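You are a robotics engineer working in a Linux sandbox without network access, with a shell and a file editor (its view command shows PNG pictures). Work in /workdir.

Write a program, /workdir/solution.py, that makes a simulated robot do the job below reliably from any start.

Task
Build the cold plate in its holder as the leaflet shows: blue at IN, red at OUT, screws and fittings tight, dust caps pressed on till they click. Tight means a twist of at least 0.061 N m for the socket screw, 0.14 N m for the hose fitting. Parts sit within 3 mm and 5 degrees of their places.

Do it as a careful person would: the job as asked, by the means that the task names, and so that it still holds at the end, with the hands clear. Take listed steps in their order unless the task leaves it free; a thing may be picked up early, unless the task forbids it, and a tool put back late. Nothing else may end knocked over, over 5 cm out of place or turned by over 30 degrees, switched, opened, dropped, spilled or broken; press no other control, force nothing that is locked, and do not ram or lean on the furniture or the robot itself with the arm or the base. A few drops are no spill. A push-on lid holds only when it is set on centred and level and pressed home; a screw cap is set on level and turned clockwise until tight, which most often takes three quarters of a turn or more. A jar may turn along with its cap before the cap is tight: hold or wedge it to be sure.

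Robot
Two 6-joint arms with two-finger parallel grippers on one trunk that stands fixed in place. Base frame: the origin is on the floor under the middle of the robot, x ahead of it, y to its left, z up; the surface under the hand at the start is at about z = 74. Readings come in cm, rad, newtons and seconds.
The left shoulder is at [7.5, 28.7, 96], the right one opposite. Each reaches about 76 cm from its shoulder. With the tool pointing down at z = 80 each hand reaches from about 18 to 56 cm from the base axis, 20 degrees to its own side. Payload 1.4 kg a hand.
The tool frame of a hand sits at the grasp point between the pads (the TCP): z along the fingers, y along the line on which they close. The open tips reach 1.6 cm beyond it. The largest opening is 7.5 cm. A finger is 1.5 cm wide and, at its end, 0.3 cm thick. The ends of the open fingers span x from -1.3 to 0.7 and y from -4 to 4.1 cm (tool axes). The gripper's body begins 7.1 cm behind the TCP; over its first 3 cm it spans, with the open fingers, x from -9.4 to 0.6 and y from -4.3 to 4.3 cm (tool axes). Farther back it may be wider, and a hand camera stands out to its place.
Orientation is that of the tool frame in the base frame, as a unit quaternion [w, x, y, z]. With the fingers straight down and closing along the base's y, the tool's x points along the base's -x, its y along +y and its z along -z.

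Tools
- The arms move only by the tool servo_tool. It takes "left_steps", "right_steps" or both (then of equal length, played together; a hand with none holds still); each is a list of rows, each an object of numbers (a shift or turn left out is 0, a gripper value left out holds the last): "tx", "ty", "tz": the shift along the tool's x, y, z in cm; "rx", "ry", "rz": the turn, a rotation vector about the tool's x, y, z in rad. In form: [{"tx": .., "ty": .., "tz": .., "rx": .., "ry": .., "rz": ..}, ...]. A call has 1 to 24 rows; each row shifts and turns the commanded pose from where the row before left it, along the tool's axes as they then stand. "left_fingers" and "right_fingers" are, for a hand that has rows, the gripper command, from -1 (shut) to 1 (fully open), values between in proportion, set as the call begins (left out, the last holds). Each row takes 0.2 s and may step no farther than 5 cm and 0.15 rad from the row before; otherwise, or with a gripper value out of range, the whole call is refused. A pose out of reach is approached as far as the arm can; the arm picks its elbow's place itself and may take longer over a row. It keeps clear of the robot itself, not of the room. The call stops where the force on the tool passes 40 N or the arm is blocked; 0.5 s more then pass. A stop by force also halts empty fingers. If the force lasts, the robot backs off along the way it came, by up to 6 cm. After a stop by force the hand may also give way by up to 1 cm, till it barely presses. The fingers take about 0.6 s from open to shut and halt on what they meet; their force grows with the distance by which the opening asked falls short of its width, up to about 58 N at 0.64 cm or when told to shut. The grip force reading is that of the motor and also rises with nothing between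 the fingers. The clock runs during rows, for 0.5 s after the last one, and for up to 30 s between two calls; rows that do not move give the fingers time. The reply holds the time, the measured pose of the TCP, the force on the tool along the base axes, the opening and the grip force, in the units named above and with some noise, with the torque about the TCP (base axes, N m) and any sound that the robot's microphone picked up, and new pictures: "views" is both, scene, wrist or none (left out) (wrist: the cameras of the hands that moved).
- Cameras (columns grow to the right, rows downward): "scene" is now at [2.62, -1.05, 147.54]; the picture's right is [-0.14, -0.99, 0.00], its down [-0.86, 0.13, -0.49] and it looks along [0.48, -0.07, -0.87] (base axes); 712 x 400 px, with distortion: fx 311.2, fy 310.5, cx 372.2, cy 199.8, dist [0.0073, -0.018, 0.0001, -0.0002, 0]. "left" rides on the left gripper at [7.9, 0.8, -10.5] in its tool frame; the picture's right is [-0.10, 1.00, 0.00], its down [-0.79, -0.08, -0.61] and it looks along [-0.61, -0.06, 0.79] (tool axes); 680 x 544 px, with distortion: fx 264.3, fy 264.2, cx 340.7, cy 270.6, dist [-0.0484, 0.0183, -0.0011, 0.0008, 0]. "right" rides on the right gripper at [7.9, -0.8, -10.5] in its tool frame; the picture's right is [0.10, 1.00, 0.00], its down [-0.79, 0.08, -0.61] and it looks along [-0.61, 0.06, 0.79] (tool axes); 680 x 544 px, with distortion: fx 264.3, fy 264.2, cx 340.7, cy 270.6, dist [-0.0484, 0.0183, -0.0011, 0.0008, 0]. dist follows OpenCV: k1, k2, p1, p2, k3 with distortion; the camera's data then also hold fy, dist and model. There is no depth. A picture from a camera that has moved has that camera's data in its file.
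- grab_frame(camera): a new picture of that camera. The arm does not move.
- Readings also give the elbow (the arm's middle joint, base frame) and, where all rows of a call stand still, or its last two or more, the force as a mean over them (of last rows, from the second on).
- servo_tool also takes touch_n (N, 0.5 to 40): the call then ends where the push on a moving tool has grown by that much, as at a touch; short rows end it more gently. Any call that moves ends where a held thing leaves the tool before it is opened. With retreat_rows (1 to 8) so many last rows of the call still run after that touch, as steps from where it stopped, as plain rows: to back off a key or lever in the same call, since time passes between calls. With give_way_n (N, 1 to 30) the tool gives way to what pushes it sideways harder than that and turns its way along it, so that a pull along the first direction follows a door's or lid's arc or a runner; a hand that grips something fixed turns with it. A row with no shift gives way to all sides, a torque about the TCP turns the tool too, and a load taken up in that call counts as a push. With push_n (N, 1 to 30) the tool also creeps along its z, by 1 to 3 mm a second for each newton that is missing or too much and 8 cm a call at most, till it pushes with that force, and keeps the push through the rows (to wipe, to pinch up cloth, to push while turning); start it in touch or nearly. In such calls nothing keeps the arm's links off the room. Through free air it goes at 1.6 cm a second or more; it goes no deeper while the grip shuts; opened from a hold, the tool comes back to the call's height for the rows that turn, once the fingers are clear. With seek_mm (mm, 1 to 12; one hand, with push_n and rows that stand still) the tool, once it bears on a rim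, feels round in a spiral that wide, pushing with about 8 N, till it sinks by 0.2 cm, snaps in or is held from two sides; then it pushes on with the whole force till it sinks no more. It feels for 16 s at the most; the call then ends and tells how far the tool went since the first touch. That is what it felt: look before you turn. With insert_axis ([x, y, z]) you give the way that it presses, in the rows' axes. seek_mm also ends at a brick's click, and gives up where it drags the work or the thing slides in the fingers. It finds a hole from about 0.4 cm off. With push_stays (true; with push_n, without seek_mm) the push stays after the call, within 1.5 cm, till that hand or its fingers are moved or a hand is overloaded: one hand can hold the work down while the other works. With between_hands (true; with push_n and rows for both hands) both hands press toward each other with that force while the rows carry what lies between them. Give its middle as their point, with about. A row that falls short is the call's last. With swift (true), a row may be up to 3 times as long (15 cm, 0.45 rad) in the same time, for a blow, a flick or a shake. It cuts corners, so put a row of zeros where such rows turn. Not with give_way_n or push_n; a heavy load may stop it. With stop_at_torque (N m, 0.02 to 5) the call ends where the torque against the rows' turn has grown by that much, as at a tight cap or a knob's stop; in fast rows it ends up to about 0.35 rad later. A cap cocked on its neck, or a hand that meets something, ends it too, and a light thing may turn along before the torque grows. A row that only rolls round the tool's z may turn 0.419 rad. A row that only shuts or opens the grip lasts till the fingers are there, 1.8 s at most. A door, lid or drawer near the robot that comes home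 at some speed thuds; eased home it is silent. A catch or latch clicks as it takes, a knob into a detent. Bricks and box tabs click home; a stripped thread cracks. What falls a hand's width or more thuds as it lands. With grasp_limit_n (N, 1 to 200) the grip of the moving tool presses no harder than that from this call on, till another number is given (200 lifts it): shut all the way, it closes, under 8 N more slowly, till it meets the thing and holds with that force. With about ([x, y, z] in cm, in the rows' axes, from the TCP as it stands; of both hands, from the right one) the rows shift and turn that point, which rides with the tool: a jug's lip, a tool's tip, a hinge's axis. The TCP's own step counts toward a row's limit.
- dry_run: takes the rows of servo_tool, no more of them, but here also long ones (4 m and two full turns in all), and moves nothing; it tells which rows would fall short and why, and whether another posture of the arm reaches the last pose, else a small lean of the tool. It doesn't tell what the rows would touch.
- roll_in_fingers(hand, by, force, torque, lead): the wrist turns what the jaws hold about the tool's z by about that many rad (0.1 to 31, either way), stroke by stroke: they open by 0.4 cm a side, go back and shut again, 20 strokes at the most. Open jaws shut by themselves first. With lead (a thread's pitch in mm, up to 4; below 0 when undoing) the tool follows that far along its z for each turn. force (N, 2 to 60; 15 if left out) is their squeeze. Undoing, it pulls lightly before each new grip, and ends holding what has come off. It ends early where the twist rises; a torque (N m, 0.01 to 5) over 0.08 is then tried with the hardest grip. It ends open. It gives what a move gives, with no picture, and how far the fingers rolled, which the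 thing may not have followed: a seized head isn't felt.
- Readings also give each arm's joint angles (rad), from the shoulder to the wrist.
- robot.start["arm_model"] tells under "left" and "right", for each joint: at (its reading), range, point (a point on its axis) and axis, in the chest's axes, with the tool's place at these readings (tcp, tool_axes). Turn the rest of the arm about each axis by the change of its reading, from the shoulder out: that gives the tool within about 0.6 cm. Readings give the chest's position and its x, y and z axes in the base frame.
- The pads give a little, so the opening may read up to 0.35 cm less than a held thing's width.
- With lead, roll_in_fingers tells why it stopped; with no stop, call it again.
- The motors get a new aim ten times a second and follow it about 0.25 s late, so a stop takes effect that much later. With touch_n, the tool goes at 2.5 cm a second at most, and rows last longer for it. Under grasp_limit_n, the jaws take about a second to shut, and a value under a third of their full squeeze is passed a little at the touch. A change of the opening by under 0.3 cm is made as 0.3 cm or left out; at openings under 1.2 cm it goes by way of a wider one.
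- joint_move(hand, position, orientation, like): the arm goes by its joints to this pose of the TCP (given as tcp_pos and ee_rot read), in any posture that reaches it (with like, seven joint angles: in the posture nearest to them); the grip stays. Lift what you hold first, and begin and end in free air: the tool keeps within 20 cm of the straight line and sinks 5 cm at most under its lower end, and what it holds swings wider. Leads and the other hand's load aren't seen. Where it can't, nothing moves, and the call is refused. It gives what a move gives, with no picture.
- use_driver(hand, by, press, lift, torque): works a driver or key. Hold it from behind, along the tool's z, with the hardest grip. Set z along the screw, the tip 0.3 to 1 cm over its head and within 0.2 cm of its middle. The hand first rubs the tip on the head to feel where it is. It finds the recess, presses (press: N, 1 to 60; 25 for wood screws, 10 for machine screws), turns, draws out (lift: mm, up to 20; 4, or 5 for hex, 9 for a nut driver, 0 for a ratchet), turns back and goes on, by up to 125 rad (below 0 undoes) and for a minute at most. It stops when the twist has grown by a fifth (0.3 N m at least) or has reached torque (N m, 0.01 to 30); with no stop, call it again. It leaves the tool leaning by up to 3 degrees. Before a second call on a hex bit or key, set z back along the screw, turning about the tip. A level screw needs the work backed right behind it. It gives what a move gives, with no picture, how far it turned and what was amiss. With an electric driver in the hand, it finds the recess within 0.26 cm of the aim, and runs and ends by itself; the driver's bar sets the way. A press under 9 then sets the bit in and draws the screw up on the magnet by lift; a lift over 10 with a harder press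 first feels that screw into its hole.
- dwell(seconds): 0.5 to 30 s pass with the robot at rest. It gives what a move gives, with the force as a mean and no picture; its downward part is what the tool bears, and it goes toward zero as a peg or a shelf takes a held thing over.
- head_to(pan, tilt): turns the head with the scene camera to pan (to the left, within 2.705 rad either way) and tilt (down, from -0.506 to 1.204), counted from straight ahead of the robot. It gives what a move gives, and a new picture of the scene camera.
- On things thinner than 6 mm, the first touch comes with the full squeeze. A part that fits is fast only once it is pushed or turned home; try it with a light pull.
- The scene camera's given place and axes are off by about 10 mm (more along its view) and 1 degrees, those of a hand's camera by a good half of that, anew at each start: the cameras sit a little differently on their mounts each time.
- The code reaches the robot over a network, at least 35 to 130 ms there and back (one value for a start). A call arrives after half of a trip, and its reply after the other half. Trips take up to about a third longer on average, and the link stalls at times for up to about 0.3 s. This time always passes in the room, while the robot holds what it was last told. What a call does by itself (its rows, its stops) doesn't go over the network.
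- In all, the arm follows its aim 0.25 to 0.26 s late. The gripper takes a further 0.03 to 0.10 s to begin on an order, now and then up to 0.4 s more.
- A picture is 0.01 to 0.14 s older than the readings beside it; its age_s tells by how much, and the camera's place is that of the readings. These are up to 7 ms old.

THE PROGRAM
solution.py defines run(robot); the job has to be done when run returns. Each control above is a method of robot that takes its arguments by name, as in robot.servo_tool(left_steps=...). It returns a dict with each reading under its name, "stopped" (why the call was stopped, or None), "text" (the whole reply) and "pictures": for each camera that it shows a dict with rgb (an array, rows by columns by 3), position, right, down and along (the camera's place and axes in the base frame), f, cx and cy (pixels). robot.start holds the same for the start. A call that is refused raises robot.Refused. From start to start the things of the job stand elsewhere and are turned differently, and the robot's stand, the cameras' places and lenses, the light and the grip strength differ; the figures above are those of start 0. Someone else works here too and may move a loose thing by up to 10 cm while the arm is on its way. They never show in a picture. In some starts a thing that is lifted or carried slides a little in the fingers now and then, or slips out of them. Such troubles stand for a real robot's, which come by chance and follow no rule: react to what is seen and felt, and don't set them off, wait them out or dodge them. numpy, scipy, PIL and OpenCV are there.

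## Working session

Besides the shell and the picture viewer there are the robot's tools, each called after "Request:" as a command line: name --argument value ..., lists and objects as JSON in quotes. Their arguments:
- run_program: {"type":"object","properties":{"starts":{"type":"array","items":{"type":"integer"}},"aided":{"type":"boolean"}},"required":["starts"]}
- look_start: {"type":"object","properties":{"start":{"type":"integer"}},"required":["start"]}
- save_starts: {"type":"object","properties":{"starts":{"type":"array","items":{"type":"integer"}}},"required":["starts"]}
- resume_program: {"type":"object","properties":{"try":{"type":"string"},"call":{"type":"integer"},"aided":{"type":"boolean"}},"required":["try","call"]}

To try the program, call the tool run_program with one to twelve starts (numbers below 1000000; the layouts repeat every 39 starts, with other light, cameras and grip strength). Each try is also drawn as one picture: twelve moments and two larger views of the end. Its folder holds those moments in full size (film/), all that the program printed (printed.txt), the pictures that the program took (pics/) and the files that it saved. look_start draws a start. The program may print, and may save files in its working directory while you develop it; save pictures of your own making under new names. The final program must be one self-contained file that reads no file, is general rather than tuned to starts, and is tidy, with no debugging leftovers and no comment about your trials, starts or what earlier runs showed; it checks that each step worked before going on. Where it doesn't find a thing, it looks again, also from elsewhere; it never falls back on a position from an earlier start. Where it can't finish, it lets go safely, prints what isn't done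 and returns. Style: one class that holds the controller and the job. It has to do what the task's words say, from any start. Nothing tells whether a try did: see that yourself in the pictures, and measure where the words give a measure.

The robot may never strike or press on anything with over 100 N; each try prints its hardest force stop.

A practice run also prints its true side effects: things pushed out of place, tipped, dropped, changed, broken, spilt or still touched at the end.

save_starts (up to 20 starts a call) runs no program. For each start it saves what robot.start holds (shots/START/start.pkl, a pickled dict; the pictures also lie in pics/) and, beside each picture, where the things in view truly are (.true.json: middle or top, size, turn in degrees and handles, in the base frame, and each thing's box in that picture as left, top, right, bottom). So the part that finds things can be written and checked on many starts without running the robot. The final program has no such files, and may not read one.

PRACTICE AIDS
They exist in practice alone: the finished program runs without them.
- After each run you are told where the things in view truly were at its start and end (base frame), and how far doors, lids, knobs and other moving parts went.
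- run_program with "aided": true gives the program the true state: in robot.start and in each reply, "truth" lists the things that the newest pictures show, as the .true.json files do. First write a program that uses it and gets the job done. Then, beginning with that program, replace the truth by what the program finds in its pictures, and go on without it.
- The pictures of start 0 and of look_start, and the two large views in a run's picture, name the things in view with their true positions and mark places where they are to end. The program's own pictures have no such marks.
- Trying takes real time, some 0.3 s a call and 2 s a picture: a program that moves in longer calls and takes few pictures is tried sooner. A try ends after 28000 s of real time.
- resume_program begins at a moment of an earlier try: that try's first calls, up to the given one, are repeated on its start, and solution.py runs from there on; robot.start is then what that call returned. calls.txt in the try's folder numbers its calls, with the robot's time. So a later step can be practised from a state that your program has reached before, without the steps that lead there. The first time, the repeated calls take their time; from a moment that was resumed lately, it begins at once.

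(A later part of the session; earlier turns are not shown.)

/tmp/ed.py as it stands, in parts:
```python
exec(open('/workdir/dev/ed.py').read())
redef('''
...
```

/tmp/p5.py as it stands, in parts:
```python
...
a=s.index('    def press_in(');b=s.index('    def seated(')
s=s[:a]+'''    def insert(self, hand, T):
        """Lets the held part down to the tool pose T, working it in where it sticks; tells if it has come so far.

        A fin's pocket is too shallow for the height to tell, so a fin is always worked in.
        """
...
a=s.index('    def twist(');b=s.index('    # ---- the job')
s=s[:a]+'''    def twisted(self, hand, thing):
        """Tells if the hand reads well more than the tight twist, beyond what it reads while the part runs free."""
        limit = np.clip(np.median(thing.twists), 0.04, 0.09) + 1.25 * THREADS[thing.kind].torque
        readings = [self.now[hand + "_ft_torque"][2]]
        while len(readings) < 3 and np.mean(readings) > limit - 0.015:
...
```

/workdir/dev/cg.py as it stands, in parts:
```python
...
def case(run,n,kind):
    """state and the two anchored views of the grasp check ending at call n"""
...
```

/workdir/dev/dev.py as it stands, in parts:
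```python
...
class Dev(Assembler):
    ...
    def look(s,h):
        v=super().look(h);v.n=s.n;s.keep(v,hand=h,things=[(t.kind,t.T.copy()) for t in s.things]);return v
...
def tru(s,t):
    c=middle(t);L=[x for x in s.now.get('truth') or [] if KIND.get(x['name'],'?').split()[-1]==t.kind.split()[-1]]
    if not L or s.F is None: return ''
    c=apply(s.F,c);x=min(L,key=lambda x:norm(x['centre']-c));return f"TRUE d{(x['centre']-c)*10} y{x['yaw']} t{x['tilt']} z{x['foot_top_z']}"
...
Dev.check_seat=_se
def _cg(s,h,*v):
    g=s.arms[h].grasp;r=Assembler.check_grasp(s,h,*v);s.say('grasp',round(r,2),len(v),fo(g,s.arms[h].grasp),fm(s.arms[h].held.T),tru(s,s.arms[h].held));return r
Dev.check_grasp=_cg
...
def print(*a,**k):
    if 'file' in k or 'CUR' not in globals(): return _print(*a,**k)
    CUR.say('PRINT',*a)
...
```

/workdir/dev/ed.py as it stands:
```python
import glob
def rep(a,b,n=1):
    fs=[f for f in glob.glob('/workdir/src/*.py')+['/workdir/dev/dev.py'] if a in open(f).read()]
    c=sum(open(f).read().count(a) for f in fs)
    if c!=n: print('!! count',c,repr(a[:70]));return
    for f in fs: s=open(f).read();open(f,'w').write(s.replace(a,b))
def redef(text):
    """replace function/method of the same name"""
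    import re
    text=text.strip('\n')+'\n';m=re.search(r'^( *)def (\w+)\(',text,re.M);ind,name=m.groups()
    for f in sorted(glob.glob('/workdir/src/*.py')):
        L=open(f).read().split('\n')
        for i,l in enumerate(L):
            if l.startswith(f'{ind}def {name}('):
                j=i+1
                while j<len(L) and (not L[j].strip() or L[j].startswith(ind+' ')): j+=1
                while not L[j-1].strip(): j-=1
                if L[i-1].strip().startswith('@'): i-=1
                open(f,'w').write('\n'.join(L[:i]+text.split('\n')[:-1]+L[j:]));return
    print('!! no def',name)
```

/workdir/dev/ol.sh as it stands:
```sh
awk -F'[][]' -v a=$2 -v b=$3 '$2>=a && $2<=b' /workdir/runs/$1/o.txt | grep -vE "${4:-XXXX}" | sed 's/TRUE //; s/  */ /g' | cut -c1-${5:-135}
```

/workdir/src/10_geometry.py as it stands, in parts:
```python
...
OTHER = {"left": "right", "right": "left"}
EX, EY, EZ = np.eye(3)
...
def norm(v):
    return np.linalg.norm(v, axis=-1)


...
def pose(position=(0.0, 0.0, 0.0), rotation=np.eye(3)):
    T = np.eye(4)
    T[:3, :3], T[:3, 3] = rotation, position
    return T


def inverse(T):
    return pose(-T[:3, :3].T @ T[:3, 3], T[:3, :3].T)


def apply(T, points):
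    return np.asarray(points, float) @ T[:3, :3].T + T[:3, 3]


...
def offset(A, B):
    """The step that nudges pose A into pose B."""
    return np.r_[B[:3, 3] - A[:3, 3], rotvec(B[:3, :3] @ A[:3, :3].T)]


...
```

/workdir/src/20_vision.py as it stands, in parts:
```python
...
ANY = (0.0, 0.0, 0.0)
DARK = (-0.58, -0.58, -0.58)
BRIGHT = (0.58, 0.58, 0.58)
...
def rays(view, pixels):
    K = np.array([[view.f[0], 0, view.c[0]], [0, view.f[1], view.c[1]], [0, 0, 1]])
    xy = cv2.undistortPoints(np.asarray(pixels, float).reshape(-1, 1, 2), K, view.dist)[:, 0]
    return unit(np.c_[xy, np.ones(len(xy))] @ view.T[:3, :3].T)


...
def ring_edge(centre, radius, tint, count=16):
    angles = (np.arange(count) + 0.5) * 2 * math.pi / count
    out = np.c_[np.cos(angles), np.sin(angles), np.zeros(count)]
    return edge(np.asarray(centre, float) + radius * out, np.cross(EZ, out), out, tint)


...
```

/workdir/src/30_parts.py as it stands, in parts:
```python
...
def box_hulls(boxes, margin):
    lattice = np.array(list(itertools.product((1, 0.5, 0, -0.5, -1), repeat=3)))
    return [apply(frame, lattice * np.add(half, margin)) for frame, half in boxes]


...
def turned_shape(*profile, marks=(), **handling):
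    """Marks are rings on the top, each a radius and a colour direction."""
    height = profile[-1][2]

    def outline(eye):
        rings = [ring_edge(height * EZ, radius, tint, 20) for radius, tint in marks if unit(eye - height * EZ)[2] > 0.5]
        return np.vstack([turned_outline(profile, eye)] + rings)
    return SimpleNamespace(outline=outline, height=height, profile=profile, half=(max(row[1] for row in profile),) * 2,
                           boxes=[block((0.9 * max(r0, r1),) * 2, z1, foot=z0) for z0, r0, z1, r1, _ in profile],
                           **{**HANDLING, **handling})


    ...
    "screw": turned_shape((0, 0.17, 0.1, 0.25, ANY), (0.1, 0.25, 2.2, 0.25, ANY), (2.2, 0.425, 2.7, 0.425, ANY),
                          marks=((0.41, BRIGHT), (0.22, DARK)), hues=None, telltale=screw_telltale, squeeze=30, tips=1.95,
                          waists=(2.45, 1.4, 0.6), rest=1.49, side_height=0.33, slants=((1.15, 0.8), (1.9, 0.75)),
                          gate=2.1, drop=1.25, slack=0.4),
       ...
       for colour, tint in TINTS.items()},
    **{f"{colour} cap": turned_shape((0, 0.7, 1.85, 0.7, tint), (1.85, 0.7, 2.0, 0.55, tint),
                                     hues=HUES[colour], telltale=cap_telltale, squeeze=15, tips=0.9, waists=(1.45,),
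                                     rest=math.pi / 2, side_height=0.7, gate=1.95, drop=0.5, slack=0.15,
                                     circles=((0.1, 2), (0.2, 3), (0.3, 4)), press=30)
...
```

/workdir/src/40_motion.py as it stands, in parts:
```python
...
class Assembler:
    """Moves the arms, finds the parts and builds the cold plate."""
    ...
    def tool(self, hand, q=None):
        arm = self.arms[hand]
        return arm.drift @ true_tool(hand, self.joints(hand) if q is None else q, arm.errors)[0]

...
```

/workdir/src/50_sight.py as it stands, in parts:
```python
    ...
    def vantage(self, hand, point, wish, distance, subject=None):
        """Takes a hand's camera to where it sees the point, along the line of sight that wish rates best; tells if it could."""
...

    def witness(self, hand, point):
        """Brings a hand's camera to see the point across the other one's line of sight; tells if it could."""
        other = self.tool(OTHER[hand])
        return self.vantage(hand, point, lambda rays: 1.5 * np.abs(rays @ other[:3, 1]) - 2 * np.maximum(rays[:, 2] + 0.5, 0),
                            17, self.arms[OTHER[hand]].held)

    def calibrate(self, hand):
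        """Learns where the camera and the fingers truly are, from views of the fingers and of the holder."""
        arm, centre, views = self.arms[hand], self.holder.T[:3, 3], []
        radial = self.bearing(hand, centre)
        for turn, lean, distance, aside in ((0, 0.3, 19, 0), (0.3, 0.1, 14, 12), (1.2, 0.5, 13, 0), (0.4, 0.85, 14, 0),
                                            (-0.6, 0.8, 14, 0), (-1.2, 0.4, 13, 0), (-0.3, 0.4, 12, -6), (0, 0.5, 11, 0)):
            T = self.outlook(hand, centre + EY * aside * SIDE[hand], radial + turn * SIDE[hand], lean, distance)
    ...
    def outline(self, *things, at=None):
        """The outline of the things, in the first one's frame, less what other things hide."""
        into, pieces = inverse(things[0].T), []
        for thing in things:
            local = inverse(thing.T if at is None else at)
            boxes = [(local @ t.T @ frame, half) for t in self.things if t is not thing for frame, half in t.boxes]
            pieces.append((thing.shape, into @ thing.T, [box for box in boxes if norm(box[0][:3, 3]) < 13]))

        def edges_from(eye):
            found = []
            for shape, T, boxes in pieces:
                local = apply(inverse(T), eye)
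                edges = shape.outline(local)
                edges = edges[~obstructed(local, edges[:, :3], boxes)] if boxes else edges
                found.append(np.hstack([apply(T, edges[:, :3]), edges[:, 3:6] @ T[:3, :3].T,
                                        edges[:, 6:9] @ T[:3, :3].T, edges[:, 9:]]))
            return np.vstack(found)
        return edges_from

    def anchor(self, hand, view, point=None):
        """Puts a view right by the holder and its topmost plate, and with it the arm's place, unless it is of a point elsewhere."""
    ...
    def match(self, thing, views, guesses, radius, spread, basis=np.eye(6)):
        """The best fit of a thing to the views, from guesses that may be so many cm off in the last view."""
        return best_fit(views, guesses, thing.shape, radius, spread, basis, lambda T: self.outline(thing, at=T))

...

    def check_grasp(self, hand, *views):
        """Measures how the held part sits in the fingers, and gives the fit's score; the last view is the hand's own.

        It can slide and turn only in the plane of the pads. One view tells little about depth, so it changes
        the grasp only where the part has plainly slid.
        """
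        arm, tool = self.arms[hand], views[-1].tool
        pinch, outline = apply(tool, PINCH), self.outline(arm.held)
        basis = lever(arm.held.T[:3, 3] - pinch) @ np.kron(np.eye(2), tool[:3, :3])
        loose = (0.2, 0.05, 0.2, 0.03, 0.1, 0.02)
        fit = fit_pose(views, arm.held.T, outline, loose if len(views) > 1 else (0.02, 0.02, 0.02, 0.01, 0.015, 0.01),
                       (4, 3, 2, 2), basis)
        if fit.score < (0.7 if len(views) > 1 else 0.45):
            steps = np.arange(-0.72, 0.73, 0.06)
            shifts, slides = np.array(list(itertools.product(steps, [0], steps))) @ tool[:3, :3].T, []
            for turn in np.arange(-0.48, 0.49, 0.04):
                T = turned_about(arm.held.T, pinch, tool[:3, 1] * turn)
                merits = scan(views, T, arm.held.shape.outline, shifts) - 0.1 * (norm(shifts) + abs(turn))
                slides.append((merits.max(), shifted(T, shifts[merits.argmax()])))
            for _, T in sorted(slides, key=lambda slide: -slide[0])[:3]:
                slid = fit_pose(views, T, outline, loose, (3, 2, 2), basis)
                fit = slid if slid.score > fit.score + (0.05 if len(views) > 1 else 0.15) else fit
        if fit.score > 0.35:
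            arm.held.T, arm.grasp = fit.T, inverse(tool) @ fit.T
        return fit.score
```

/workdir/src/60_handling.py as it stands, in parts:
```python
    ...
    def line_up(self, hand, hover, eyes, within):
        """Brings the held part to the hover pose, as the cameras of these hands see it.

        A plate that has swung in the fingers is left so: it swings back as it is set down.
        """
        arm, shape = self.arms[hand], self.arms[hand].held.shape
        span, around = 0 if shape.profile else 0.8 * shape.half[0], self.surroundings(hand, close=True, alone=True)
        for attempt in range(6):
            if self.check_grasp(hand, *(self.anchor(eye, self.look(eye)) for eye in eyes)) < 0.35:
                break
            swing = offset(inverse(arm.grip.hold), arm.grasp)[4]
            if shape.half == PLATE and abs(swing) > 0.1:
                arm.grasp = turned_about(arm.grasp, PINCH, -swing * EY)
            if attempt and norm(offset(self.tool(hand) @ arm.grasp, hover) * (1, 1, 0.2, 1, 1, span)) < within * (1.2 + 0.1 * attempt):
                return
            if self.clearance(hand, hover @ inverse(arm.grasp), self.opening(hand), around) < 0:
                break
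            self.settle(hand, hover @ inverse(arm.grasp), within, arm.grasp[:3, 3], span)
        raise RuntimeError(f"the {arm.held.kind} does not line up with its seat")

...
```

View /tmp/a.png

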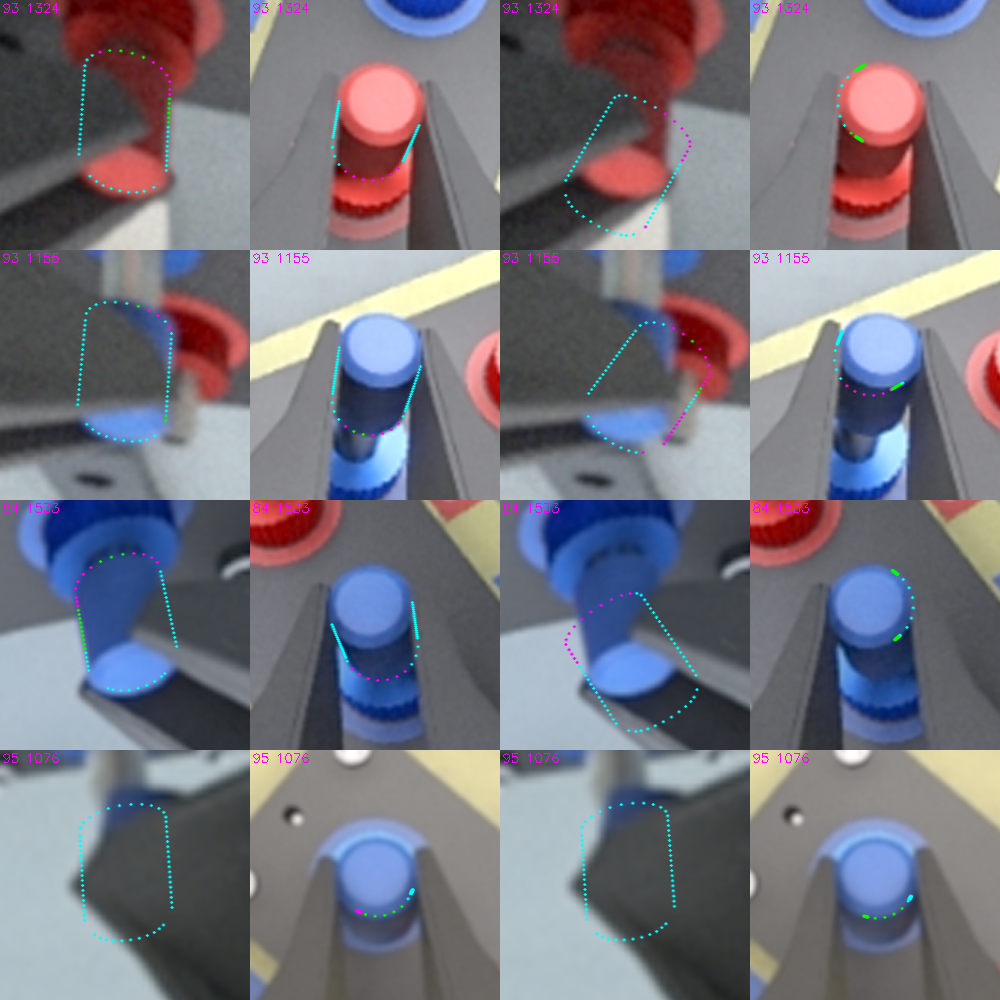

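```bash
cd /workdir; sed -n 228,252p src/20_vision.py; grep -n "def fit_pose" -A42 src/20_vision.py; grep -n "def colour_cue" -A14 src/20_vision.py
```

```text
def turned_outline(profile, eye, spacing=0.1):
    """Visible edges of a body of revolution about z; a profile row is z0, r0, z1, r1, colour direction."""
    bearing, distance = yaw_of(eye), max(math.hypot(eye[0], eye[1]), 1e-6)
    edges = []
    for k, (z0, r0, z1, r1, tint) in enumerate(profile):
        grazing = (r0 + (r1 - r0) * (eye[2] - z0) / (z1 - z0)) / distance
        for sign in (1, -1) if abs(grazing) < 0.95 else ():
            out = rot(EZ * (bearing + sign * math.acos(grazing)))[:, 0]
            edges.append(line_edge(r0 * out + z0 * EZ, r1 * out + z1 * EZ, out, tint, spacing, 0.04))
        for z, r, end in ((z0, r0, -1), (z1, r1, 1)):
            if 0 <= k + end < len(profile) and profile[k + end][2 - end] > r - 0.1:
                continue
            rim = ring_edge(z * EZ, r, tint, 24)
            wall_shows = rim[:, 6:8] @ eye[:2] / distance > grazing
            edges.append(rim[wall_shows != (end * (eye[2] - z) > 0)])
    edges = np.vstack(edges)
    path = edges[:, None, :3] + unit(eye - edges[:, None, :3]) * np.arange(0.1, 3, 0.1)[:, None]
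    heights = np.ravel([(row[0] + 0.01, row[2] - 0.01) for row in profile])
    radii = np.interp(path[..., 2], heights, np.ravel([(row[1], row[3]) for row in profile]), 0, 0)
    return edges[np.all(norm(path[..., :2]) > radii - 0.02, 1)]


138:def fit_pose(views, T, outline, spread, reaches=(6, 3, 2), basis=np.eye(6)):
139-    """Refines pose T of a shape against the views.
140-
141-    outline(eye) gives the shape's edges as seen from a point in its own frame. The pose may change
142-    along the columns of basis, by about spread each.
143-    """
144-    start, belief = T, np.diag(1 / np.square(spread))
145-    reduce = np.linalg.pinv(basis)
146-    for reach in reaches:
147-        found = [measure_edges(v, T, outline(apply(inverse(T), v.T[:3, 3])), reach) for v in views]
148-        rows, shift, contrast = (np.concatenate([f[k] for f in found]) for k in range(3))
149-        rows, trust = rows @ basis, np.clip(contrast / 0.1 - 0.15, 0, 1)
150-        moved, step = reduce @ offset(start, T), np.zeros(basis.shape[1])
151-        for scale in np.geomspace(reach, max(0.5, reach / 6), 5):
152-            weight = trust / (1 + ((shift - rows @ step) / scale) ** 2) ** 2 / max(3 * scale, 2) ** 2
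153-            info = rows.T @ (rows * weight[:, None])
154-            step = np.linalg.solve(info + belief, rows.T @ (weight * shift) - belief @ moved)
155-        T = nudged(T, basis @ step)
156-    match = trust * np.exp(-0.5 * ((shift - rows @ step) / 0.8) ** 2)
157-    return SimpleNamespace(T=T, info=info, count=len(match), score=float(match.sum() / max(len(match), 25)))
158-
159-
160-def sweep(view, guesses, outline, radius):
161-    """Slides the outline of each guessed pose over the picture, by up to radius cm.
162-
163-    Gives pairs of a guess and the pose it slid to, the best match first.
164-    """
165-    eye, matches = view.T[:3, 3], []
166-    for T in guesses:
167-        depth = (T[:3, 3] - eye) @ view.T[:3, 2]
168-        edges = outline(apply(inverse(T), eye))
169-        edges = edges[::len(edges) // 120 + 1]
170-        _, pixels, _, normal, _ = edges_in_picture(view, T, edges)
171-        seen = sample(view.hidden, pixels, 255) == 0
172-        if depth < 3 or seen.sum() < 6:
173-            continue
174-        reach = min(int(radius * view.f[0] / depth) + 1, BORDER)
175-        total = np.zeros((2 * reach + 1, 2 * reach + 1), np.float32)
176-        for (u, v), n, tint in zip(np.rint(pixels[seen]).astype(int) + BORDER, normal[seen].tolist(), edges[seen, 9:]):
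177-            window = np.s_[v - reach:v + reach + 1, u - reach:u + reach + 1]
178-            change = view.slopes[0][window] * -n[0] - view.slopes[1][window] * n[1]
179-            contrast = np.maximum(change @ tint.astype(np.float32), 0) if tint.any() else norm(change)
180-            total += contrast / (contrast + 0.15)
57:def colour_cue(image, hues):
58-    """How much each pixel shows a hue of that range (degrees); with no range, how sharply the grey changes there."""
59-    hue, saturation, value = cv2.split(cv2.cvtColor(cv2.GaussianBlur(image, (0, 0), 0.8), cv2.COLOR_RGB2HSV))
60-    vivid = np.clip((saturation * value / (value + 0.1) - 0.08) / 0.2, 0, 1)
61-    if hues:
62-        return vivid * ((hue - hues[0]) % 360 < hues[1] - hues[0])
63-    relief = cv2.morphologyEx(value, cv2.MORPH_GRADIENT, np.ones((5, 5)))
64-    return np.clip((relief - 0.08) / 0.25, 0, 1) * (1 - cv2.dilate(vivid, np.ones((7, 7))))
65-
66-
67-def edge(points, tangents, outward, tint):
68-    """Edge samples, one a row: place, direction, a vector toward the outside, colour direction."""
69-    return np.hstack(np.broadcast_arrays(points, tangents, outward, np.asarray(tint, float)))
70-
71-
```

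```bash
cd /workdir; cat > /tmp/ed1.py <<'E'
exec(open('/workdir/dev/ed.py').read())
rep('"""Marks are rings on the top, each a radius and a colour direction."""','"""Marks are rings that show from the top, each a height, a radius and a colour direction."""')
rep('rings = [ring_edge(height * EZ, radius, tint, 20) for radius, tint in marks if','rings = [ring_edge(z * EZ, radius, tint, 20) for z, radius, tint in marks if')
rep('marks=((0.41, BRIGHT), (0.22, DARK)), hues=None, telltale=screw_telltale, squeeze=30, tips=1.95,\n                          waists','marks=((2.7, 0.41, BRIGHT), (2.7, 0.22, DARK)), hues=None, telltale=screw_telltale, squeeze=30,\n                          tips=1.95, waists')
rep('''(1.85, 0.7, 2.0, 0.55, tint),
''','''(1.85, 0.7, 2.0, 0.55, tint),
                                     marks=((1.85, 0.7, ANY), (2.0, 0.55, ANY)),
''')
E
python /tmp/ed1.py; cat > /tmp/t5.py <<'E'
import sys,re;A=sys.argv[1:];__name__='x';exec(open('/workdir/dev/cg.py').read())
K=A[0]
for run in A[1:]:
    run='048_start'+run;kind=None;out=[]
    L=open(f'runs/{run}/o.txt').read().split('\n')
    for i,l in enumerate(L):
        m=re.match(r'\[\d+\] plan (.*?) \(',l)
        if m:kind=m[1].split()[-1];g=None;k=0
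        m=re.match(r'\[(\d+)\] grasp \S+ 2 ',l)
        if m and kind==K and k<4:
            s,h,t,vs=case(run,int(m[1]),K);a=s.arms[h];k+=1
            if g is not None: a.grasp=g;t.T=vs[1].tool@g
            else: out.append('|'+m[1])
            T0=t.T;sc=Assembler.check_grasp(s,h,*vs);g=a.grasp;x=re.search(r'd\[(.*?)\].* t(\d+)',tru(s,t));ch=offset(T0@pose(EZ*t.shape.height/2),t.T@pose(EZ*t.shape.height/2))
            if x:
                d=np.array(x[1].split(),float)
                out.append(f"{'M' if 'misfit' in L[i+1] else ''}s{sc:.2f} c{10*norm(ch[:3]):.0f}/{57*norm(ch[3:]):.0f} e{norm(d[:2]):.1f},{d[2]:.1f} t{np.degrees(np.arccos(t.T[2,2])):.0f}={x[2]};")
    print(run[9:],' '.join(out))
E
export OMP_NUM_THREADS=1 OPENBLAS_NUM_THREADS=1; (python /tmp/t5.py cap 93 119 127 > /tmp/p0.txt 2>&1 & python /tmp/t5.py cap 84 95 82 114; wait); cat /tmp/p0.txt
```

```text
84 |1522 s0.72 c3/0 e0.7,0.2 t0=1; s0.65 c0/0 e0.8,0.2 t1=2; Ms0.55 c0/1 e0.8,-0.1 t2=1; s0.45 c1/1 e1.1,-0.9 t21=5; |1576 s0.54 c1/0 e2.3,-0.8 t0=0; s0.46 c0/8 e1.9,-0.1 t8=0; s0.42 c0/0 e2.0,0.1 t0=9; s0.41 c1/0 e2.0,-0.0 t0=10; |1689 s0.48 c0/1 e0.4,-0.3 t1=1; s0.45 c1/0 e0.4,0.2 t1=0; s0.42 c0/0 e0.6,0.1 t0=1; Ms0.30 c0/0 e1.1,1.0 t0=1; |1756 s0.94 c1/1 e0.4,-0.1 t1=1; s0.95 c1/0 e0.7,-0.0 t0=0; s0.91 c0/0 e1.1,0.5 t1=2; s0.85 c0/1 e0.8,0.4 t1=2;
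95 |1067 s0.72 c0/0 e0.8,-0.5 t0=0; s0.82 c2/14 e2.4,-3.2 t1=16; s0.71 c0/0 e3.0,-3.5 t1=16; s0.69 c0/0 e3.0,-3.9 t1=16; |1222 s0.88 c3/16 e2.3,-0.0 t16=1; s0.77 c0/1 e1.9,0.6 t0=16; s0.85 c1/0 e2.5,-0.7 t1=16; s0.81 c0/0 e2.2,0.1 t0=16; |1321 s0.47 c1/0 e0.7,-1.0 t0=1; s0.45 c0/0 e0.6,-1.3 t0=1; s0.61 c0/0 e0.4,-0.9 t0=0; Ms0.37 c3/2 e0.6,-3.0 t1=1; |1385 s0.80 c2/0 e0.4,0.2 t0=1; s0.73 c0/1 e0.3,-0.2 t1=1; Ms0.53 c0/1 e1.0,-0.0 t2=1;
82 |1470 s0.89 c1/1 e1.0,-0.1 t1=1; s0.81 c0/1 e0.4,0.3 t1=0; s0.84 c0/1 e0.3,-0.2 t1=0; Ms0.64 c0/0 e0.6,-0.2 t0=1; |1534 s0.79 c1/2 e0.7,0.1 t2=3; s0.83 c1/0 e0.4,-0.1 t1=2; s0.86 c0/1 e0.5,-0.0 t1=1; Ms0.73 c0/1 e0.3,0.6 t0=1;
114 |1583 s0.45 c2/1 e0.9,0.1 t1=1; s0.38 c0/0 e0.6,0.9 t0=2; Ms0.42 c0/4 e1.0,0.5 t4=2; |1653 s0.81 c1/1 e0.1,0.3 t1=0; s0.70 c0/0 e0.8,0.5 t1=1; s0.66 c0/0 e0.7,0.2 t0=0; Ms0.59 c0/0 e0.2,0.5 t0=0;
93 |1149 s0.77 c0/0 e0.7,-0.7 t1=1; s0.70 c1/2 e1.1,0.1 t1=1; s0.72 c0/1 e1.3,-0.2 t24=24; s0.77 c0/1 e1.1,0.2 t36=34; |1276 s0.74 c4/2 e0.6,0.2 t2=1; s0.68 c0/0 e0.3,-0.1 t0=0; Ms0.59 c1/2 e0.6,-0.5 t1=3; |1315 s0.77 c0/1 e0.8,0.4 t1=1; s0.73 c0/1 e1.0,0.5 t1=0; Ms0.70 c9/23 e0.9,-8.8 t22=0; s0.67 c2/3 e1.0,-8.4 t3=3; |1425 s0.81 c1/1 e1.0,-0.2 t1=0; s0.80 c0/0 e1.2,0.1 t2=1; Ms0.69 c2/11 e1.5,-0.4 t9=1; s0.67 c0/4 e1.5,-0.4 t1=5; |1531 s0.82 c2/11 e0.8,0.3 t11=9; s0.86 c0/0 e1.1,-0.5 t18=16; s0.88 c1/1 e0.7,-0.2 t18=16; s0.79 c0/1 e0.9,0.6 t16=14;
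119 |1069 s0.93 c1/0 e0.5,0.2 t0=0; s0.84 c0/1 e1.1,-0.2 t1=0; Ms0.69 c1/0 e0.6,0.2 t0=1; |1115 s0.91 c0/0 e0.5,-0.7 t0=0; s0.91 c0/1 e0.3,-0.4 t1=0; Ms0.66 c0/0 e0.6,-0.3 t1=1;
127 |1306 s0.66 c1/1 e1.3,0.1 t1=1; s0.70 c1/0 e0.5,-0.4 t1=0; Ms0.45 c1/2 e0.7,-2.2 t2=1; |1346 s0.73 c2/0 e0.8,-0.1 t1=2; s0.70 c0/0 e0.0,-0.2 t0=1; s0.74 c0/0 e0.4,0.1 t0=0; Ms0.56 c3/0 e0.8,-2.1 t0=0;
```

```bash
cd /workdir; python dev/cg.py "[(95,1222,'cap'),(84,1576,'cap'),(84,1689,'cap'),(114,1583,'cap')]"
```

```text
048_start95 1222 [(0.64, 37), (0.88, 73), (0.86, 74), (0.75, 52)] 3.6 3.8 1.3 11.7 -11.2 -0.0 TRUE d[-1.44 -1.73 -0.01] y-120.0 t1 z[81.7, 83.8]
048_start84 1576 [(0.54, 51), (0.56, 51), (0.56, 51), (0.56, 50)] -0.0 0.2 0.9 -0.1 -0.0 0.0 TRUE d[ 2.22  0.4  -0.79] y90.0 t0 z[81.6, 83.7]
048_start84 1689 [(0.48, 60), (0.47, 57), (0.48, 57), (0.47, 56)] 0.1 -0.2 -0.1 0.8 0.2 -0.0 TRUE d[ 0.42 -0.15 -0.35] y91.0 t1 z[81.4, 83.5]
048_start114 1583 [(0.45, 50), (0.36, 51), (0.3, 52), (0.43, 49)] -0.6 1.8 -0.1 1.1 0.3 -0.0 TRUE d[ 0.82 -0.28  0.08] y57.0 t1 z[81.6, 83.7]
```

View /tmp/a.png

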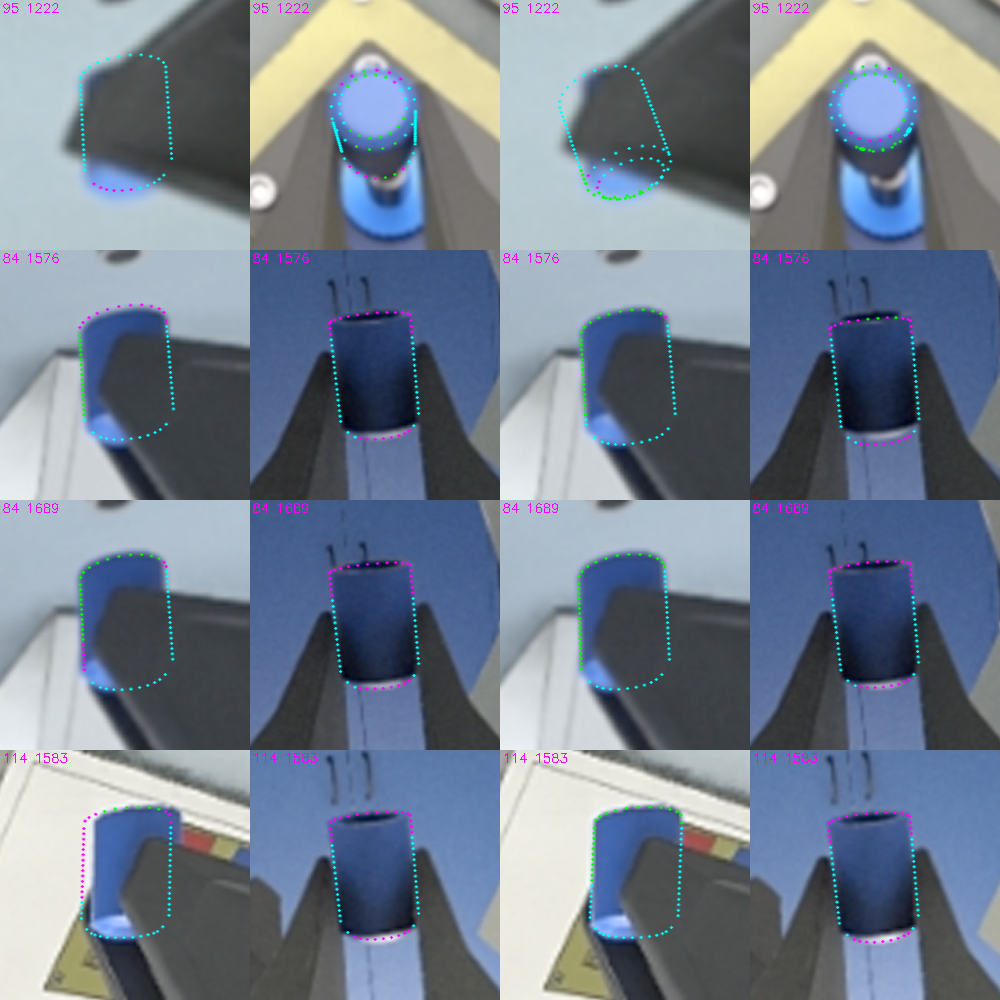

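```bash
cd /workdir; python dev/cg.py "[(45106,449,'screw'),(45107,826,'screw'),(45088,688,'screw'),(45089,722,'screw'),(82,248,'fin'),(95,359,'screw'),(82,522,'screw'),(97,538,'screw'),(45080,564,'screw'),(145,411,'screw'),(145,428,'screw'),(114,976,'screw')]"; python - <<'E'
import cv2
a=cv2.imread('/tmp/a.png');a=a[1250:];a=cv2.resize(a,None,fx=.7,fy=.7,interpolation=cv2.INTER_AREA);cv2.imwrite('/tmp/a.png',a)
E
```

```text
045_start106 449 [(0.63, 54), (0.38, 14), (0.44, 14), (0.4, 13)] 0.1 0.2 -0.0 0.2 -0.0 0.0 TRUE d[-0.02 -0.26  0.77] y110.0 t1 z[76.8, 79.5]
045_start107 826 [(0.69, 61), (0.7, 52), (0.71, 54), (0.74, 29)] -1.0 -0.8 4.3 -2.2 2.6 -0.1 TRUE d[ 0.19 -0.25 -2.65] y1.0 t4 z[76.9, 79.7]
045_start88 688 [(0.47, 37), (0.29, 14), (0.26, 12), (0.53, 30)] 3.1 -3.1 4.4 -3.7 -3.6 0.0 TRUE d[-1.74  2.84 -5.06] y123.0 t1 z[76.6, 79.3]
045_start89 722 [(0.43, 13), (0.2, 6), (0.49, 36), (0.55, 27)] -0.0 1.0 5.0 13.2 0.3 -0.0 TRUE d[ 0.04  0.91 -4.38] y75.0 t3 z[76.6, 79.4]
048_start82 248 [(0.57, 97), (0.66, 88), (0.67, 90), (0.69, 88)] -0.0 -0.6 3.6 7.5 0.3 -0.1 TRUE d[ 0.    0.75 -3.63] y-90.0 t1 z[75.6, 76.9]
048_start95 359 [(0.59, 44), (0.61, 44), (0.65, 45), (0.54, 52)] 1.8 -6.5 0.5 -14.9 -4.2 0.2 TRUE d[-1.04  2.81  0.05] y-59.0 t1 z[76.6, 79.4]
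048_start82 522 [(0.53, 65), (0.65, 83), (0.64, 85), (0.63, 90)] 9.7 -5.5 3.8 -11.5 -20.5 -0.6 TRUE d[-0.62  1.32  2.41] y168.0 t26 z[79.9, 82.7]
048_start97 538 [(0.68, 57), (0.76, 63), (0.76, 59), (0.73, 58)] 0.0 3.1 -1.5 9.6 -0.1 -0.1 TRUE d[0.58 0.16 2.47] y45.0 t9 z[78.2, 81.0]
045_start80 564 [(0.57, 57), (0.5, 57), (0.7, 52), (0.66, 57)] -3.4 2.0 -3.6 4.2 7.3 0.0 TRUE d[ 1.45 -1.1   4.51] y166.0 t4 z[78.3, 81.1]
048_start145 411 [(0.53, 92), (0.73, 112), (0.72, 111), (0.71, 114)] -0.0 -7.0 -2.1 -14.1 -0.2 -0.1 TRUE d[0.11 0.44 0.71] y168.0 t13 z[78.5, 81.4]
048_start145 428 [(0.63, 95), (0.76, 89), (0.82, 86), (0.81, 85)] -0.0 6.0 1.6 15.4 0.2 0.0 TRUE d[ 0.39  0.32 -1.02] y172.0 t16 z[77.6, 80.5]
048_start114 976 [(0.47, 106), (0.69, 109), (0.72, 109), (0.73, 108)] -7.6 3.1 3.2 6.2 14.7 -0.2 TRUE d[ 0.57  0.04 -0.39] y-57.0 t19 z[77.5, 80.5]
```

View /tmp/a.png

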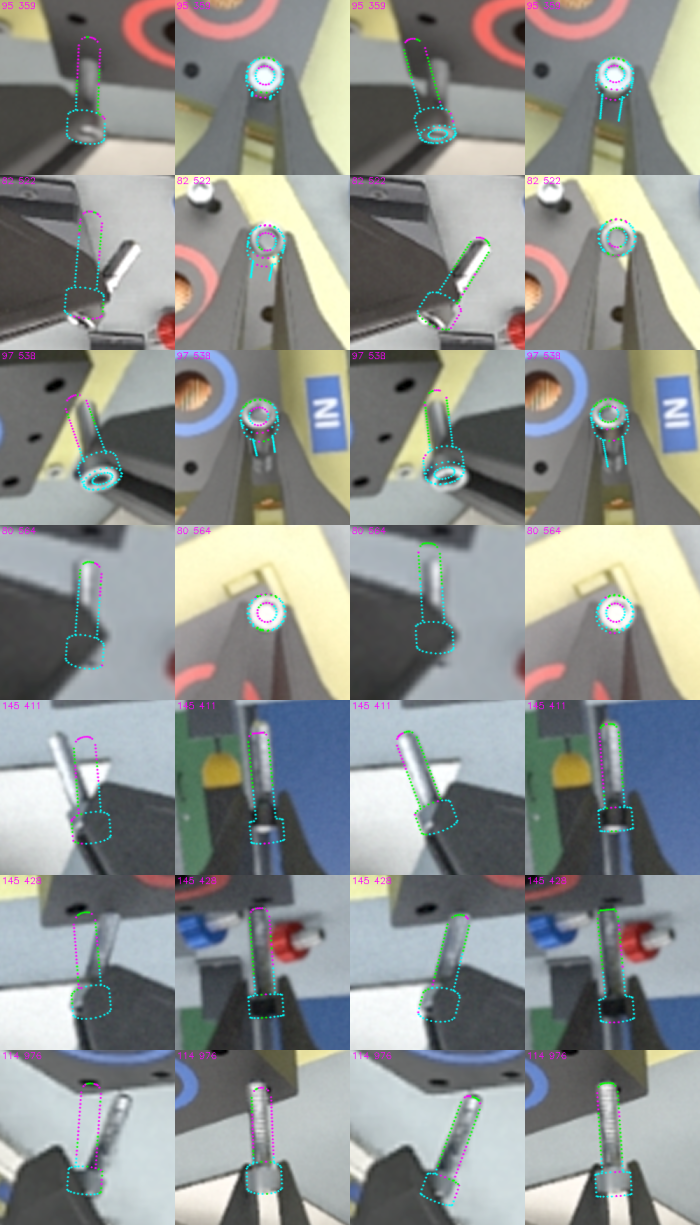

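```bash
cd /workdir; cat > /tmp/ed1.py <<'E'
exec(open('/workdir/dev/ed.py').read())
rep('''    def check_grasp(self, hand, *views):''','''    def check_grasp(self, hand, *views, doubt=0.06):''')
rep('''        It can slide and turn only in the plane of the pads. One view tells little about depth, so it changes
        the grasp only where the part has plainly slid.
''','''        It can slide and turn only in the plane of the pads, and counts as slid if that betters the score by more than doubt.
        One view tells little about depth, so it changes the grasp only where the part has plainly slid.
''')
rep('slid.score > fit.score + (0.05 if len(views) > 1 else 0.15)','slid.score > fit.score + doubt + 0.1 * (len(views) < 2)')
rep('''                self.check_grasp(hand, *(self.anchor(eye, self.look(eye)) for eye in eyes))
''','''                self.check_grasp(hand, *(self.anchor(eye, self.look(eye)) for eye in eyes), doubt=0.22)
''')
rep('''less what other things hide."""
        into, pieces = inverse(things[0].T), []
''','''less what other things hide; a lifted one shows against any colour."""
        into, pieces = inverse(things[0].T), []
        tinted = not any(arm.held is things[0] and arm.held.shape.profile for arm in self.arms.values())
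''')
rep('edges[:, 6:9] @ T[:3, :3].T, edges[:, 9:]]))','edges[:, 6:9] @ T[:3, :3].T, tinted * edges[:, 9:]]))')
redef('''    def witness(self, hand, point):
        """Brings a hand's camera to see the other's load past its fingers and across its line of sight; tells if it could."""
        other, R = self.arms[OTHER[hand]], self.tool(OTHER[hand])[:3, :3]
        load = apply(other.grasp, np.vstack(box_hulls(other.held.boxes, 0))[::4])[:, None]

        def wish(rays):
            out = -rays @ R
            x, _, z = (load + out * ((other.grip.width / 2 - load[..., 1:2] * np.sign(out[:, 1:2])) / (np.abs(out[:, 1:2]) + 0.01))).T
            shown = np.mean((z > 1.7) | (x > 0.7) | (x < 0.85 * z - 2.1), 1)
            return 1.5 * np.abs(out[:, 1]) + 4 * np.minimum(shown, 0.35) - 2 * np.maximum(rays[:, 2] + 0.5, 0)
        return self.vantage(hand, point, wish, 17, other.held)
''')
E
python /tmp/ed1.py; sed -i 's/^def _cg(s,h,\*v):/def _cg(s,h,*v,**k):/; s/Assembler.check_grasp(s,h,\*v);/Assembler.check_grasp(s,h,*v,**k);/' dev/dev.py
export OMP_NUM_THREADS=1 OPENBLAS_NUM_THREADS=1; (python /tmp/t5.py cap 93 114 > /tmp/p0.txt 2>&1 & python /tmp/t5.py cap 84;python /tmp/t5.py fitting 84 154 ; wait); cat /tmp/p0.txt; bash dev/ol.sh 048_start114 945 1000 'find|inspect' 130; bash dev/ol.sh 048_start154 925 1020 'find' 130
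```

```text
84 |1522 s0.84 c3/0 e0.7,0.4 t0=1; s0.82 c0/0 e0.7,0.5 t1=2; Ms0.79 c0/0 e0.6,0.4 t1=1; s0.50 c1/2 e1.0,-0.7 t21=5; |1576 s0.80 c0/1 e2.2,-0.0 t1=0; s0.80 c1/1 e1.1,0.7 t1=0; s0.85 c0/0 e1.5,1.0 t8=9; s0.74 c1/0 e1.7,1.1 t7=10; |1689 s0.87 c1/0 e0.5,0.0 t1=1; s0.90 c1/1 e0.4,0.5 t0=0; s0.89 c0/0 e0.6,0.3 t1=1; Ms0.83 c0/0 e0.7,1.4 t1=1; |1756 s0.90 c1/1 e0.4,0.3 t1=1; s0.89 c1/0 e0.7,0.3 t0=0; s0.87 c0/1 e1.0,0.9 t1=2; s0.79 c0/0 e0.7,0.9 t2=2;
84 |1219 s0.93 c1/2 e0.8,-0.2 t2=1; s0.88 c0/1 e0.7,0.0 t1=1; s0.88 c1/1 e0.8,-0.5 t0=0; Ms0.90 c0/0 e0.9,-0.5 t0=0; |1399 s0.86 c0/0 e1.2,-1.1 t0=0; s0.90 c4/3 e0.3,0.4 t3=2; s0.87 c0/1 e0.3,0.7 t2=5; Ms0.90 c2/2 e0.6,-0.4 t0=0;
154 |935 s0.72 c10/20 e0.6,-0.7 t20=19; s0.61 c7/28 e0.6,-1.2 t28=29; s0.56 c0/0 e0.8,-1.5 t1=7; s0.57 c0/1 e0.8,-1.9 t1=7;
93 |1149 s0.85 c0/0 e0.6,-0.8 t1=1; s0.77 c0/0 e0.5,-0.6 t1=1; s0.77 c0/0 e1.1,-0.9 t25=24; s0.75 c1/0 e1.1,-0.1 t36=34; |1276 s0.79 c4/2 e0.6,0.4 t1=1; s0.81 c0/0 e0.2,0.0 t0=0; Ms0.73 c0/3 e0.6,0.3 t3=3; |1315 s0.78 c0/2 e0.9,0.4 t2=1; s0.80 c0/0 e0.9,0.4 t1=0; Ms0.76 c0/0 e0.7,-0.1 t1=0; s0.78 c3/25 e1.0,-0.4 t1=3; |1425 s0.89 c1/1 e1.0,-0.3 t1=0; s0.86 c0/0 e1.2,-0.1 t2=1; Ms0.91 c0/0 e0.4,0.2 t2=1; s0.71 c2/14 e1.4,-0.7 t1=5; |1531 s0.90 c2/10 e0.7,0.4 t10=9; s0.90 c0/1 e0.9,-0.6 t17=16; s0.92 c0/1 e0.7,-0.5 t17=16; s0.87 c0/0 e0.7,0.2 t14=14;
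114 |1583 s0.84 c2/1 e0.9,0.2 t1=1; s0.85 c0/0 e0.8,0.9 t1=2; Ms0.78 c0/0 e1.0,0.9 t1=2; |1653 s0.77 c0/0 e0.3,0.3 t0=0; s0.81 c0/0 e0.9,0.7 t1=1; s0.79 c0/0 e0.9,0.2 t1=0; Ms0.78 c0/1 e0.1,1.0 t1=0;
[947] witness True (52.72,6.96,84.81|y-121.8 t131.5@59)
[949] grasp 0.8 2 5.8 0.5 -2.4 -0.6 -0.8 0.2 (58.44,16.94,78.46|y46.0 t1.0@-160) d[0.11 0.75 0.87] y-57.0 t4 z[78.5, 81.3]
[953] RESET left 1 [ 8 -23 55 -20 -4 8] [ 4 -34 42 -11 -10 5] -0.0 -0.0 -0.1 -0.0 -0.1 -0.0
[956] settle True 7 calls 0.1 0.7 0.0 0.1 0.0 0.2
[958] grasp 0.8 2 -0.7 0.1 -0.3 -0.3 -1.9 0.1 (58.96,16.66,77.65|y46.0 t1.9@167) d[0.1 0.55 0.05] y-57.0 t3 z[77.6, 80.4]
[961] lower 0.55 3 calls
[964] grasp 0.92 2 2.4 -0.3 -1.3 0.2 4.9 -0.2 (58.75,16.96,78.79|y45.9 t4.6@-23) d[-0.24 0.03 0.61] y-57.0 t4 z[78.8, 81.6]
[974] settle True 10 calls -0.4 0.1 -1.6 0.1 0.0 0.1
[976] grasp 0.69 2 5.2 -0.3 -7.0 0.2 15.9 -0.1 (58.13,16.95,77.74|y46.3 t15.9@-23) d[ 0.57 0.04 -0.38] y-57.0 t19 z[77.5, 80.5]
[985] settle True 9 calls -0.3 0.6 -1.3 -0.0 -0.1 -0.1
[987] grasp 0.78 2 2.1 0.0 -3.2 -0.0 8.3 0.0 (58.60,16.78,77.53|y45.8 t8.2@-24) d[ 0.59 0.15 -0.66] y-56.0 t10 z[77.4, 80.3]
[989] settle True 2 calls 0.1 0.2 0.4 -0.1 -0.3 0.1
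[991] grasp 0.77 2 0.5 0.0 0.1 -0.0 0.8 0.0 (58.95,16.66,77.60|y45.9 t0.5@-24) d[ 0.73 -0.31 0.45] y-55.0 t3 z[77.6, 80.3]
[993] lower 0.03 2 calls
[995] grasp 0.67 2 -0.2 0.0 0.2 -0.0 -0.1 0.0 (58.94,16.63,76.79|y45.8 t0.4@-30) d[-0.21 -0. 0.57] y-55.0 t3 z[76.8, 79.5]
[995] misfit 0.04 1.29 0.2 0.3 12.9 0.2 0.3 0.1 d[-0.21 -0. 0.57] y-55.0 t3 z[76.8, 79.5]
[926] settle True 1 calls -0.4 -0.0 0.6 -0.2 0.2 0.2
[927] lower -0.04 1 calls
[930] take True w0.86
[933] witness True (51.24,-1.93,85.60|y164.6 t140.2@-15)
[935] grasp 0.53 2 -7.0 0.3 13.4 -0.1 -20.0 0.3 (56.14,5.26,78.69|y-75.7 t20.1@103) d[ 0.62 -0.39 -0.94] y122.0 t19 z[78.2, 82.1]
[938] settle True 3 calls -0.2 -0.2 -0.4 0.0 -0.1 -0.2
[940] grasp 0.5 2 -11.9 0.0 8.1 -0.1 -28.2 0.0 (56.32,5.44,77.90|y-76.1 t28.1@104) d[ 0.62 -0.15 -1.14] y121.0 t29 z[77.2, 81.1]
[944] RESET left 1 [ 78 96 -111 84 80 24] [ 43 48 -50 50 39 12] -0.1 0.7 0.1 0.2 0.0 0.1
[948] RESET left 1 [ 72 48 6 -51 12 26] [ 45 23 -2 -30 3 14] -0.1 0.6 -0.2 0.2 0.0 0.0
[952] RESET left 1 [ 69 7 94 -111 2 24] [ 45 0 24 -43 -4 12] -0.0 1.1 -1.3 0.3 -0.1 -0.1
[953] settle False 13 calls 6.7 16.8 6.9 0.6 0.4 1.3
[955] grasp 0.48 2 0.3 0.2 0.1 -0.2 -0.2 0.0 (56.74,8.68,78.27|y-74.6 t0.6@-70) d[ 0.13 0.72 -1.68] y121.0 t7 z[78.0, 81.5]
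[958] RESET left 0 [ 84 17 92 -102 -30 21] [ 50 0 50 -50 -26 11] 0.0 0.0 0.0 0.0 0.0 0.0
[961] RESET left 0 [ 69 29 77 -87 -28 15] [ 45 9 45 -45 -24 5] 0.0 0.0 0.0 0.0 0.0 0.0
[964] RESET left 0 [ 68 31 77 -87 -30 15] [ 45 10 45 -45 -26 5] 0.0 0.0 0.0 0.0 0.0 0.0
[965] settle False 10 calls 7.6 18.4 12.3 1.0 -0.3 1.8
[967] grasp 0.54 2 -0.4 0.2 -0.1 -0.2 -0.2 0.0 (56.79,8.80,78.71|y-74.1 t1.1@-119) d[ 0.77 0.66 -2.06] y121.0 t7 z[78.4, 81.9]
[970] RESET left 0 [ 86 56 52 -84 -44 19] [ 50 29 33 -50 -37 9] 0.0 0.0 0.0 0.0 0.0 0.0
[973] RESET left 0 [ 71 51 44 -72 -39 16] [ 45 25 24 -45 -32 6] 0.0 0.0 0.0 0.0 0.0 0.0
[976] RESET left 0 [ 71 53 44 -71 -38 16] [ 45 26 24 -45 -31 6] 0.0 0.0 0.0 0.0 0.0 0.0
[977] settle False 10 calls 9.2 20.0 13.3 1.0 -0.8 2.0
[979] grasp 0.56 2 0.0 0.2 0.1 -0.3 -0.1 0.0 (56.95,8.85,78.91|y-74.0 t1.6@-134) d[ 0.38 0.22 -1.12] y121.0 t8 z[78.6, 82.1]
[982] RESET left 0 [ 85 78 24 -64 -59 15] [ 50 47 11 -44 -50 6] 0.0 0.0 0.0 0.0 0.0 0.0
[985] RESET left 0 [ 70 70 16 -49 -49 14] [ 45 39 3 -29 -40 4] 0.0 0.0 0.0 0.0 0.0 0.0
[988] RESET left 0 [ 70 71 16 -49 -49 15] [ 45 40 3 -29 -39 5] 0.0 0.0 0.0 0.0 0.0 0.0
[989] settle False 10 calls 10.1 20.1 14.5 1.1 -1.4 2.0
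[991] grasp 0.56 2 -0.0 0.1 0.2 -0.1 -0.2 0.0 (57.04,8.82,79.04|y-73.9 t1.8@-142) d[ 0.56 0.48 -1.34] y121.0 t8 z[78.7, 82.2]
[994] RESET left 0 [ 85 94 -1 -42 -65 13] [ 50 50 -8 -26 -50 4] 0.0 0.0 0.0 0.0 0.0 0.0
[997] RESET left 0 [ 70 81 -4 -33 -53 10] [ 45 45 -9 -17 -42 1] 0.0 0.0 0.0 0.0 0.0 0.0
[1000] RESET left 0 [ 70 81 -6 -32 -51 9] [ 45 45 -9 -16 -41 1] 0.0 0.0 0.0 0.0 0.0 0.0
[1001] settle False 10 calls 10.3 19.7 15.3 1.0 -1.6 2.1
[1001] PRINT Mishap: the blue fitting does not line up with its seat
[1003] STOPPED stopped in row 4 (left hand): the held thing left the tool; the commanded pose is now the measured one
[1003] TEXT ['heard: thud'] ['heard']
[1003] PRINT Mishap: the blue fitting has slipped out of the fingers
[1007] inspect blue fitting True 0.53 s0.0 (55.75,1.18,78.18|y96.9 t68.2@97) d[ 2.34 -12.89 -5.77] y-178.0 t92 z[76.7, 79.7]
[1007] plan blue fitting (55.75,1.18,78.18|y96.9 t68.2@97) left way7 lean42 m6.90 f0.0 
[1011] settle True 1 calls -1.5 -1.4 0.2 -0.1 0.1 -0.3
[1012] take False w2.51
[1016] inspect blue fitting False 0.43 s0.0 (56.10,1.26,77.86|y97.5 t68.2@98) d[ -0.94 -13.73 -2.58] y-178.0 t92 z[76.7, 79.7]
[1020] survey 2 views; missing ['blue fitting']
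```

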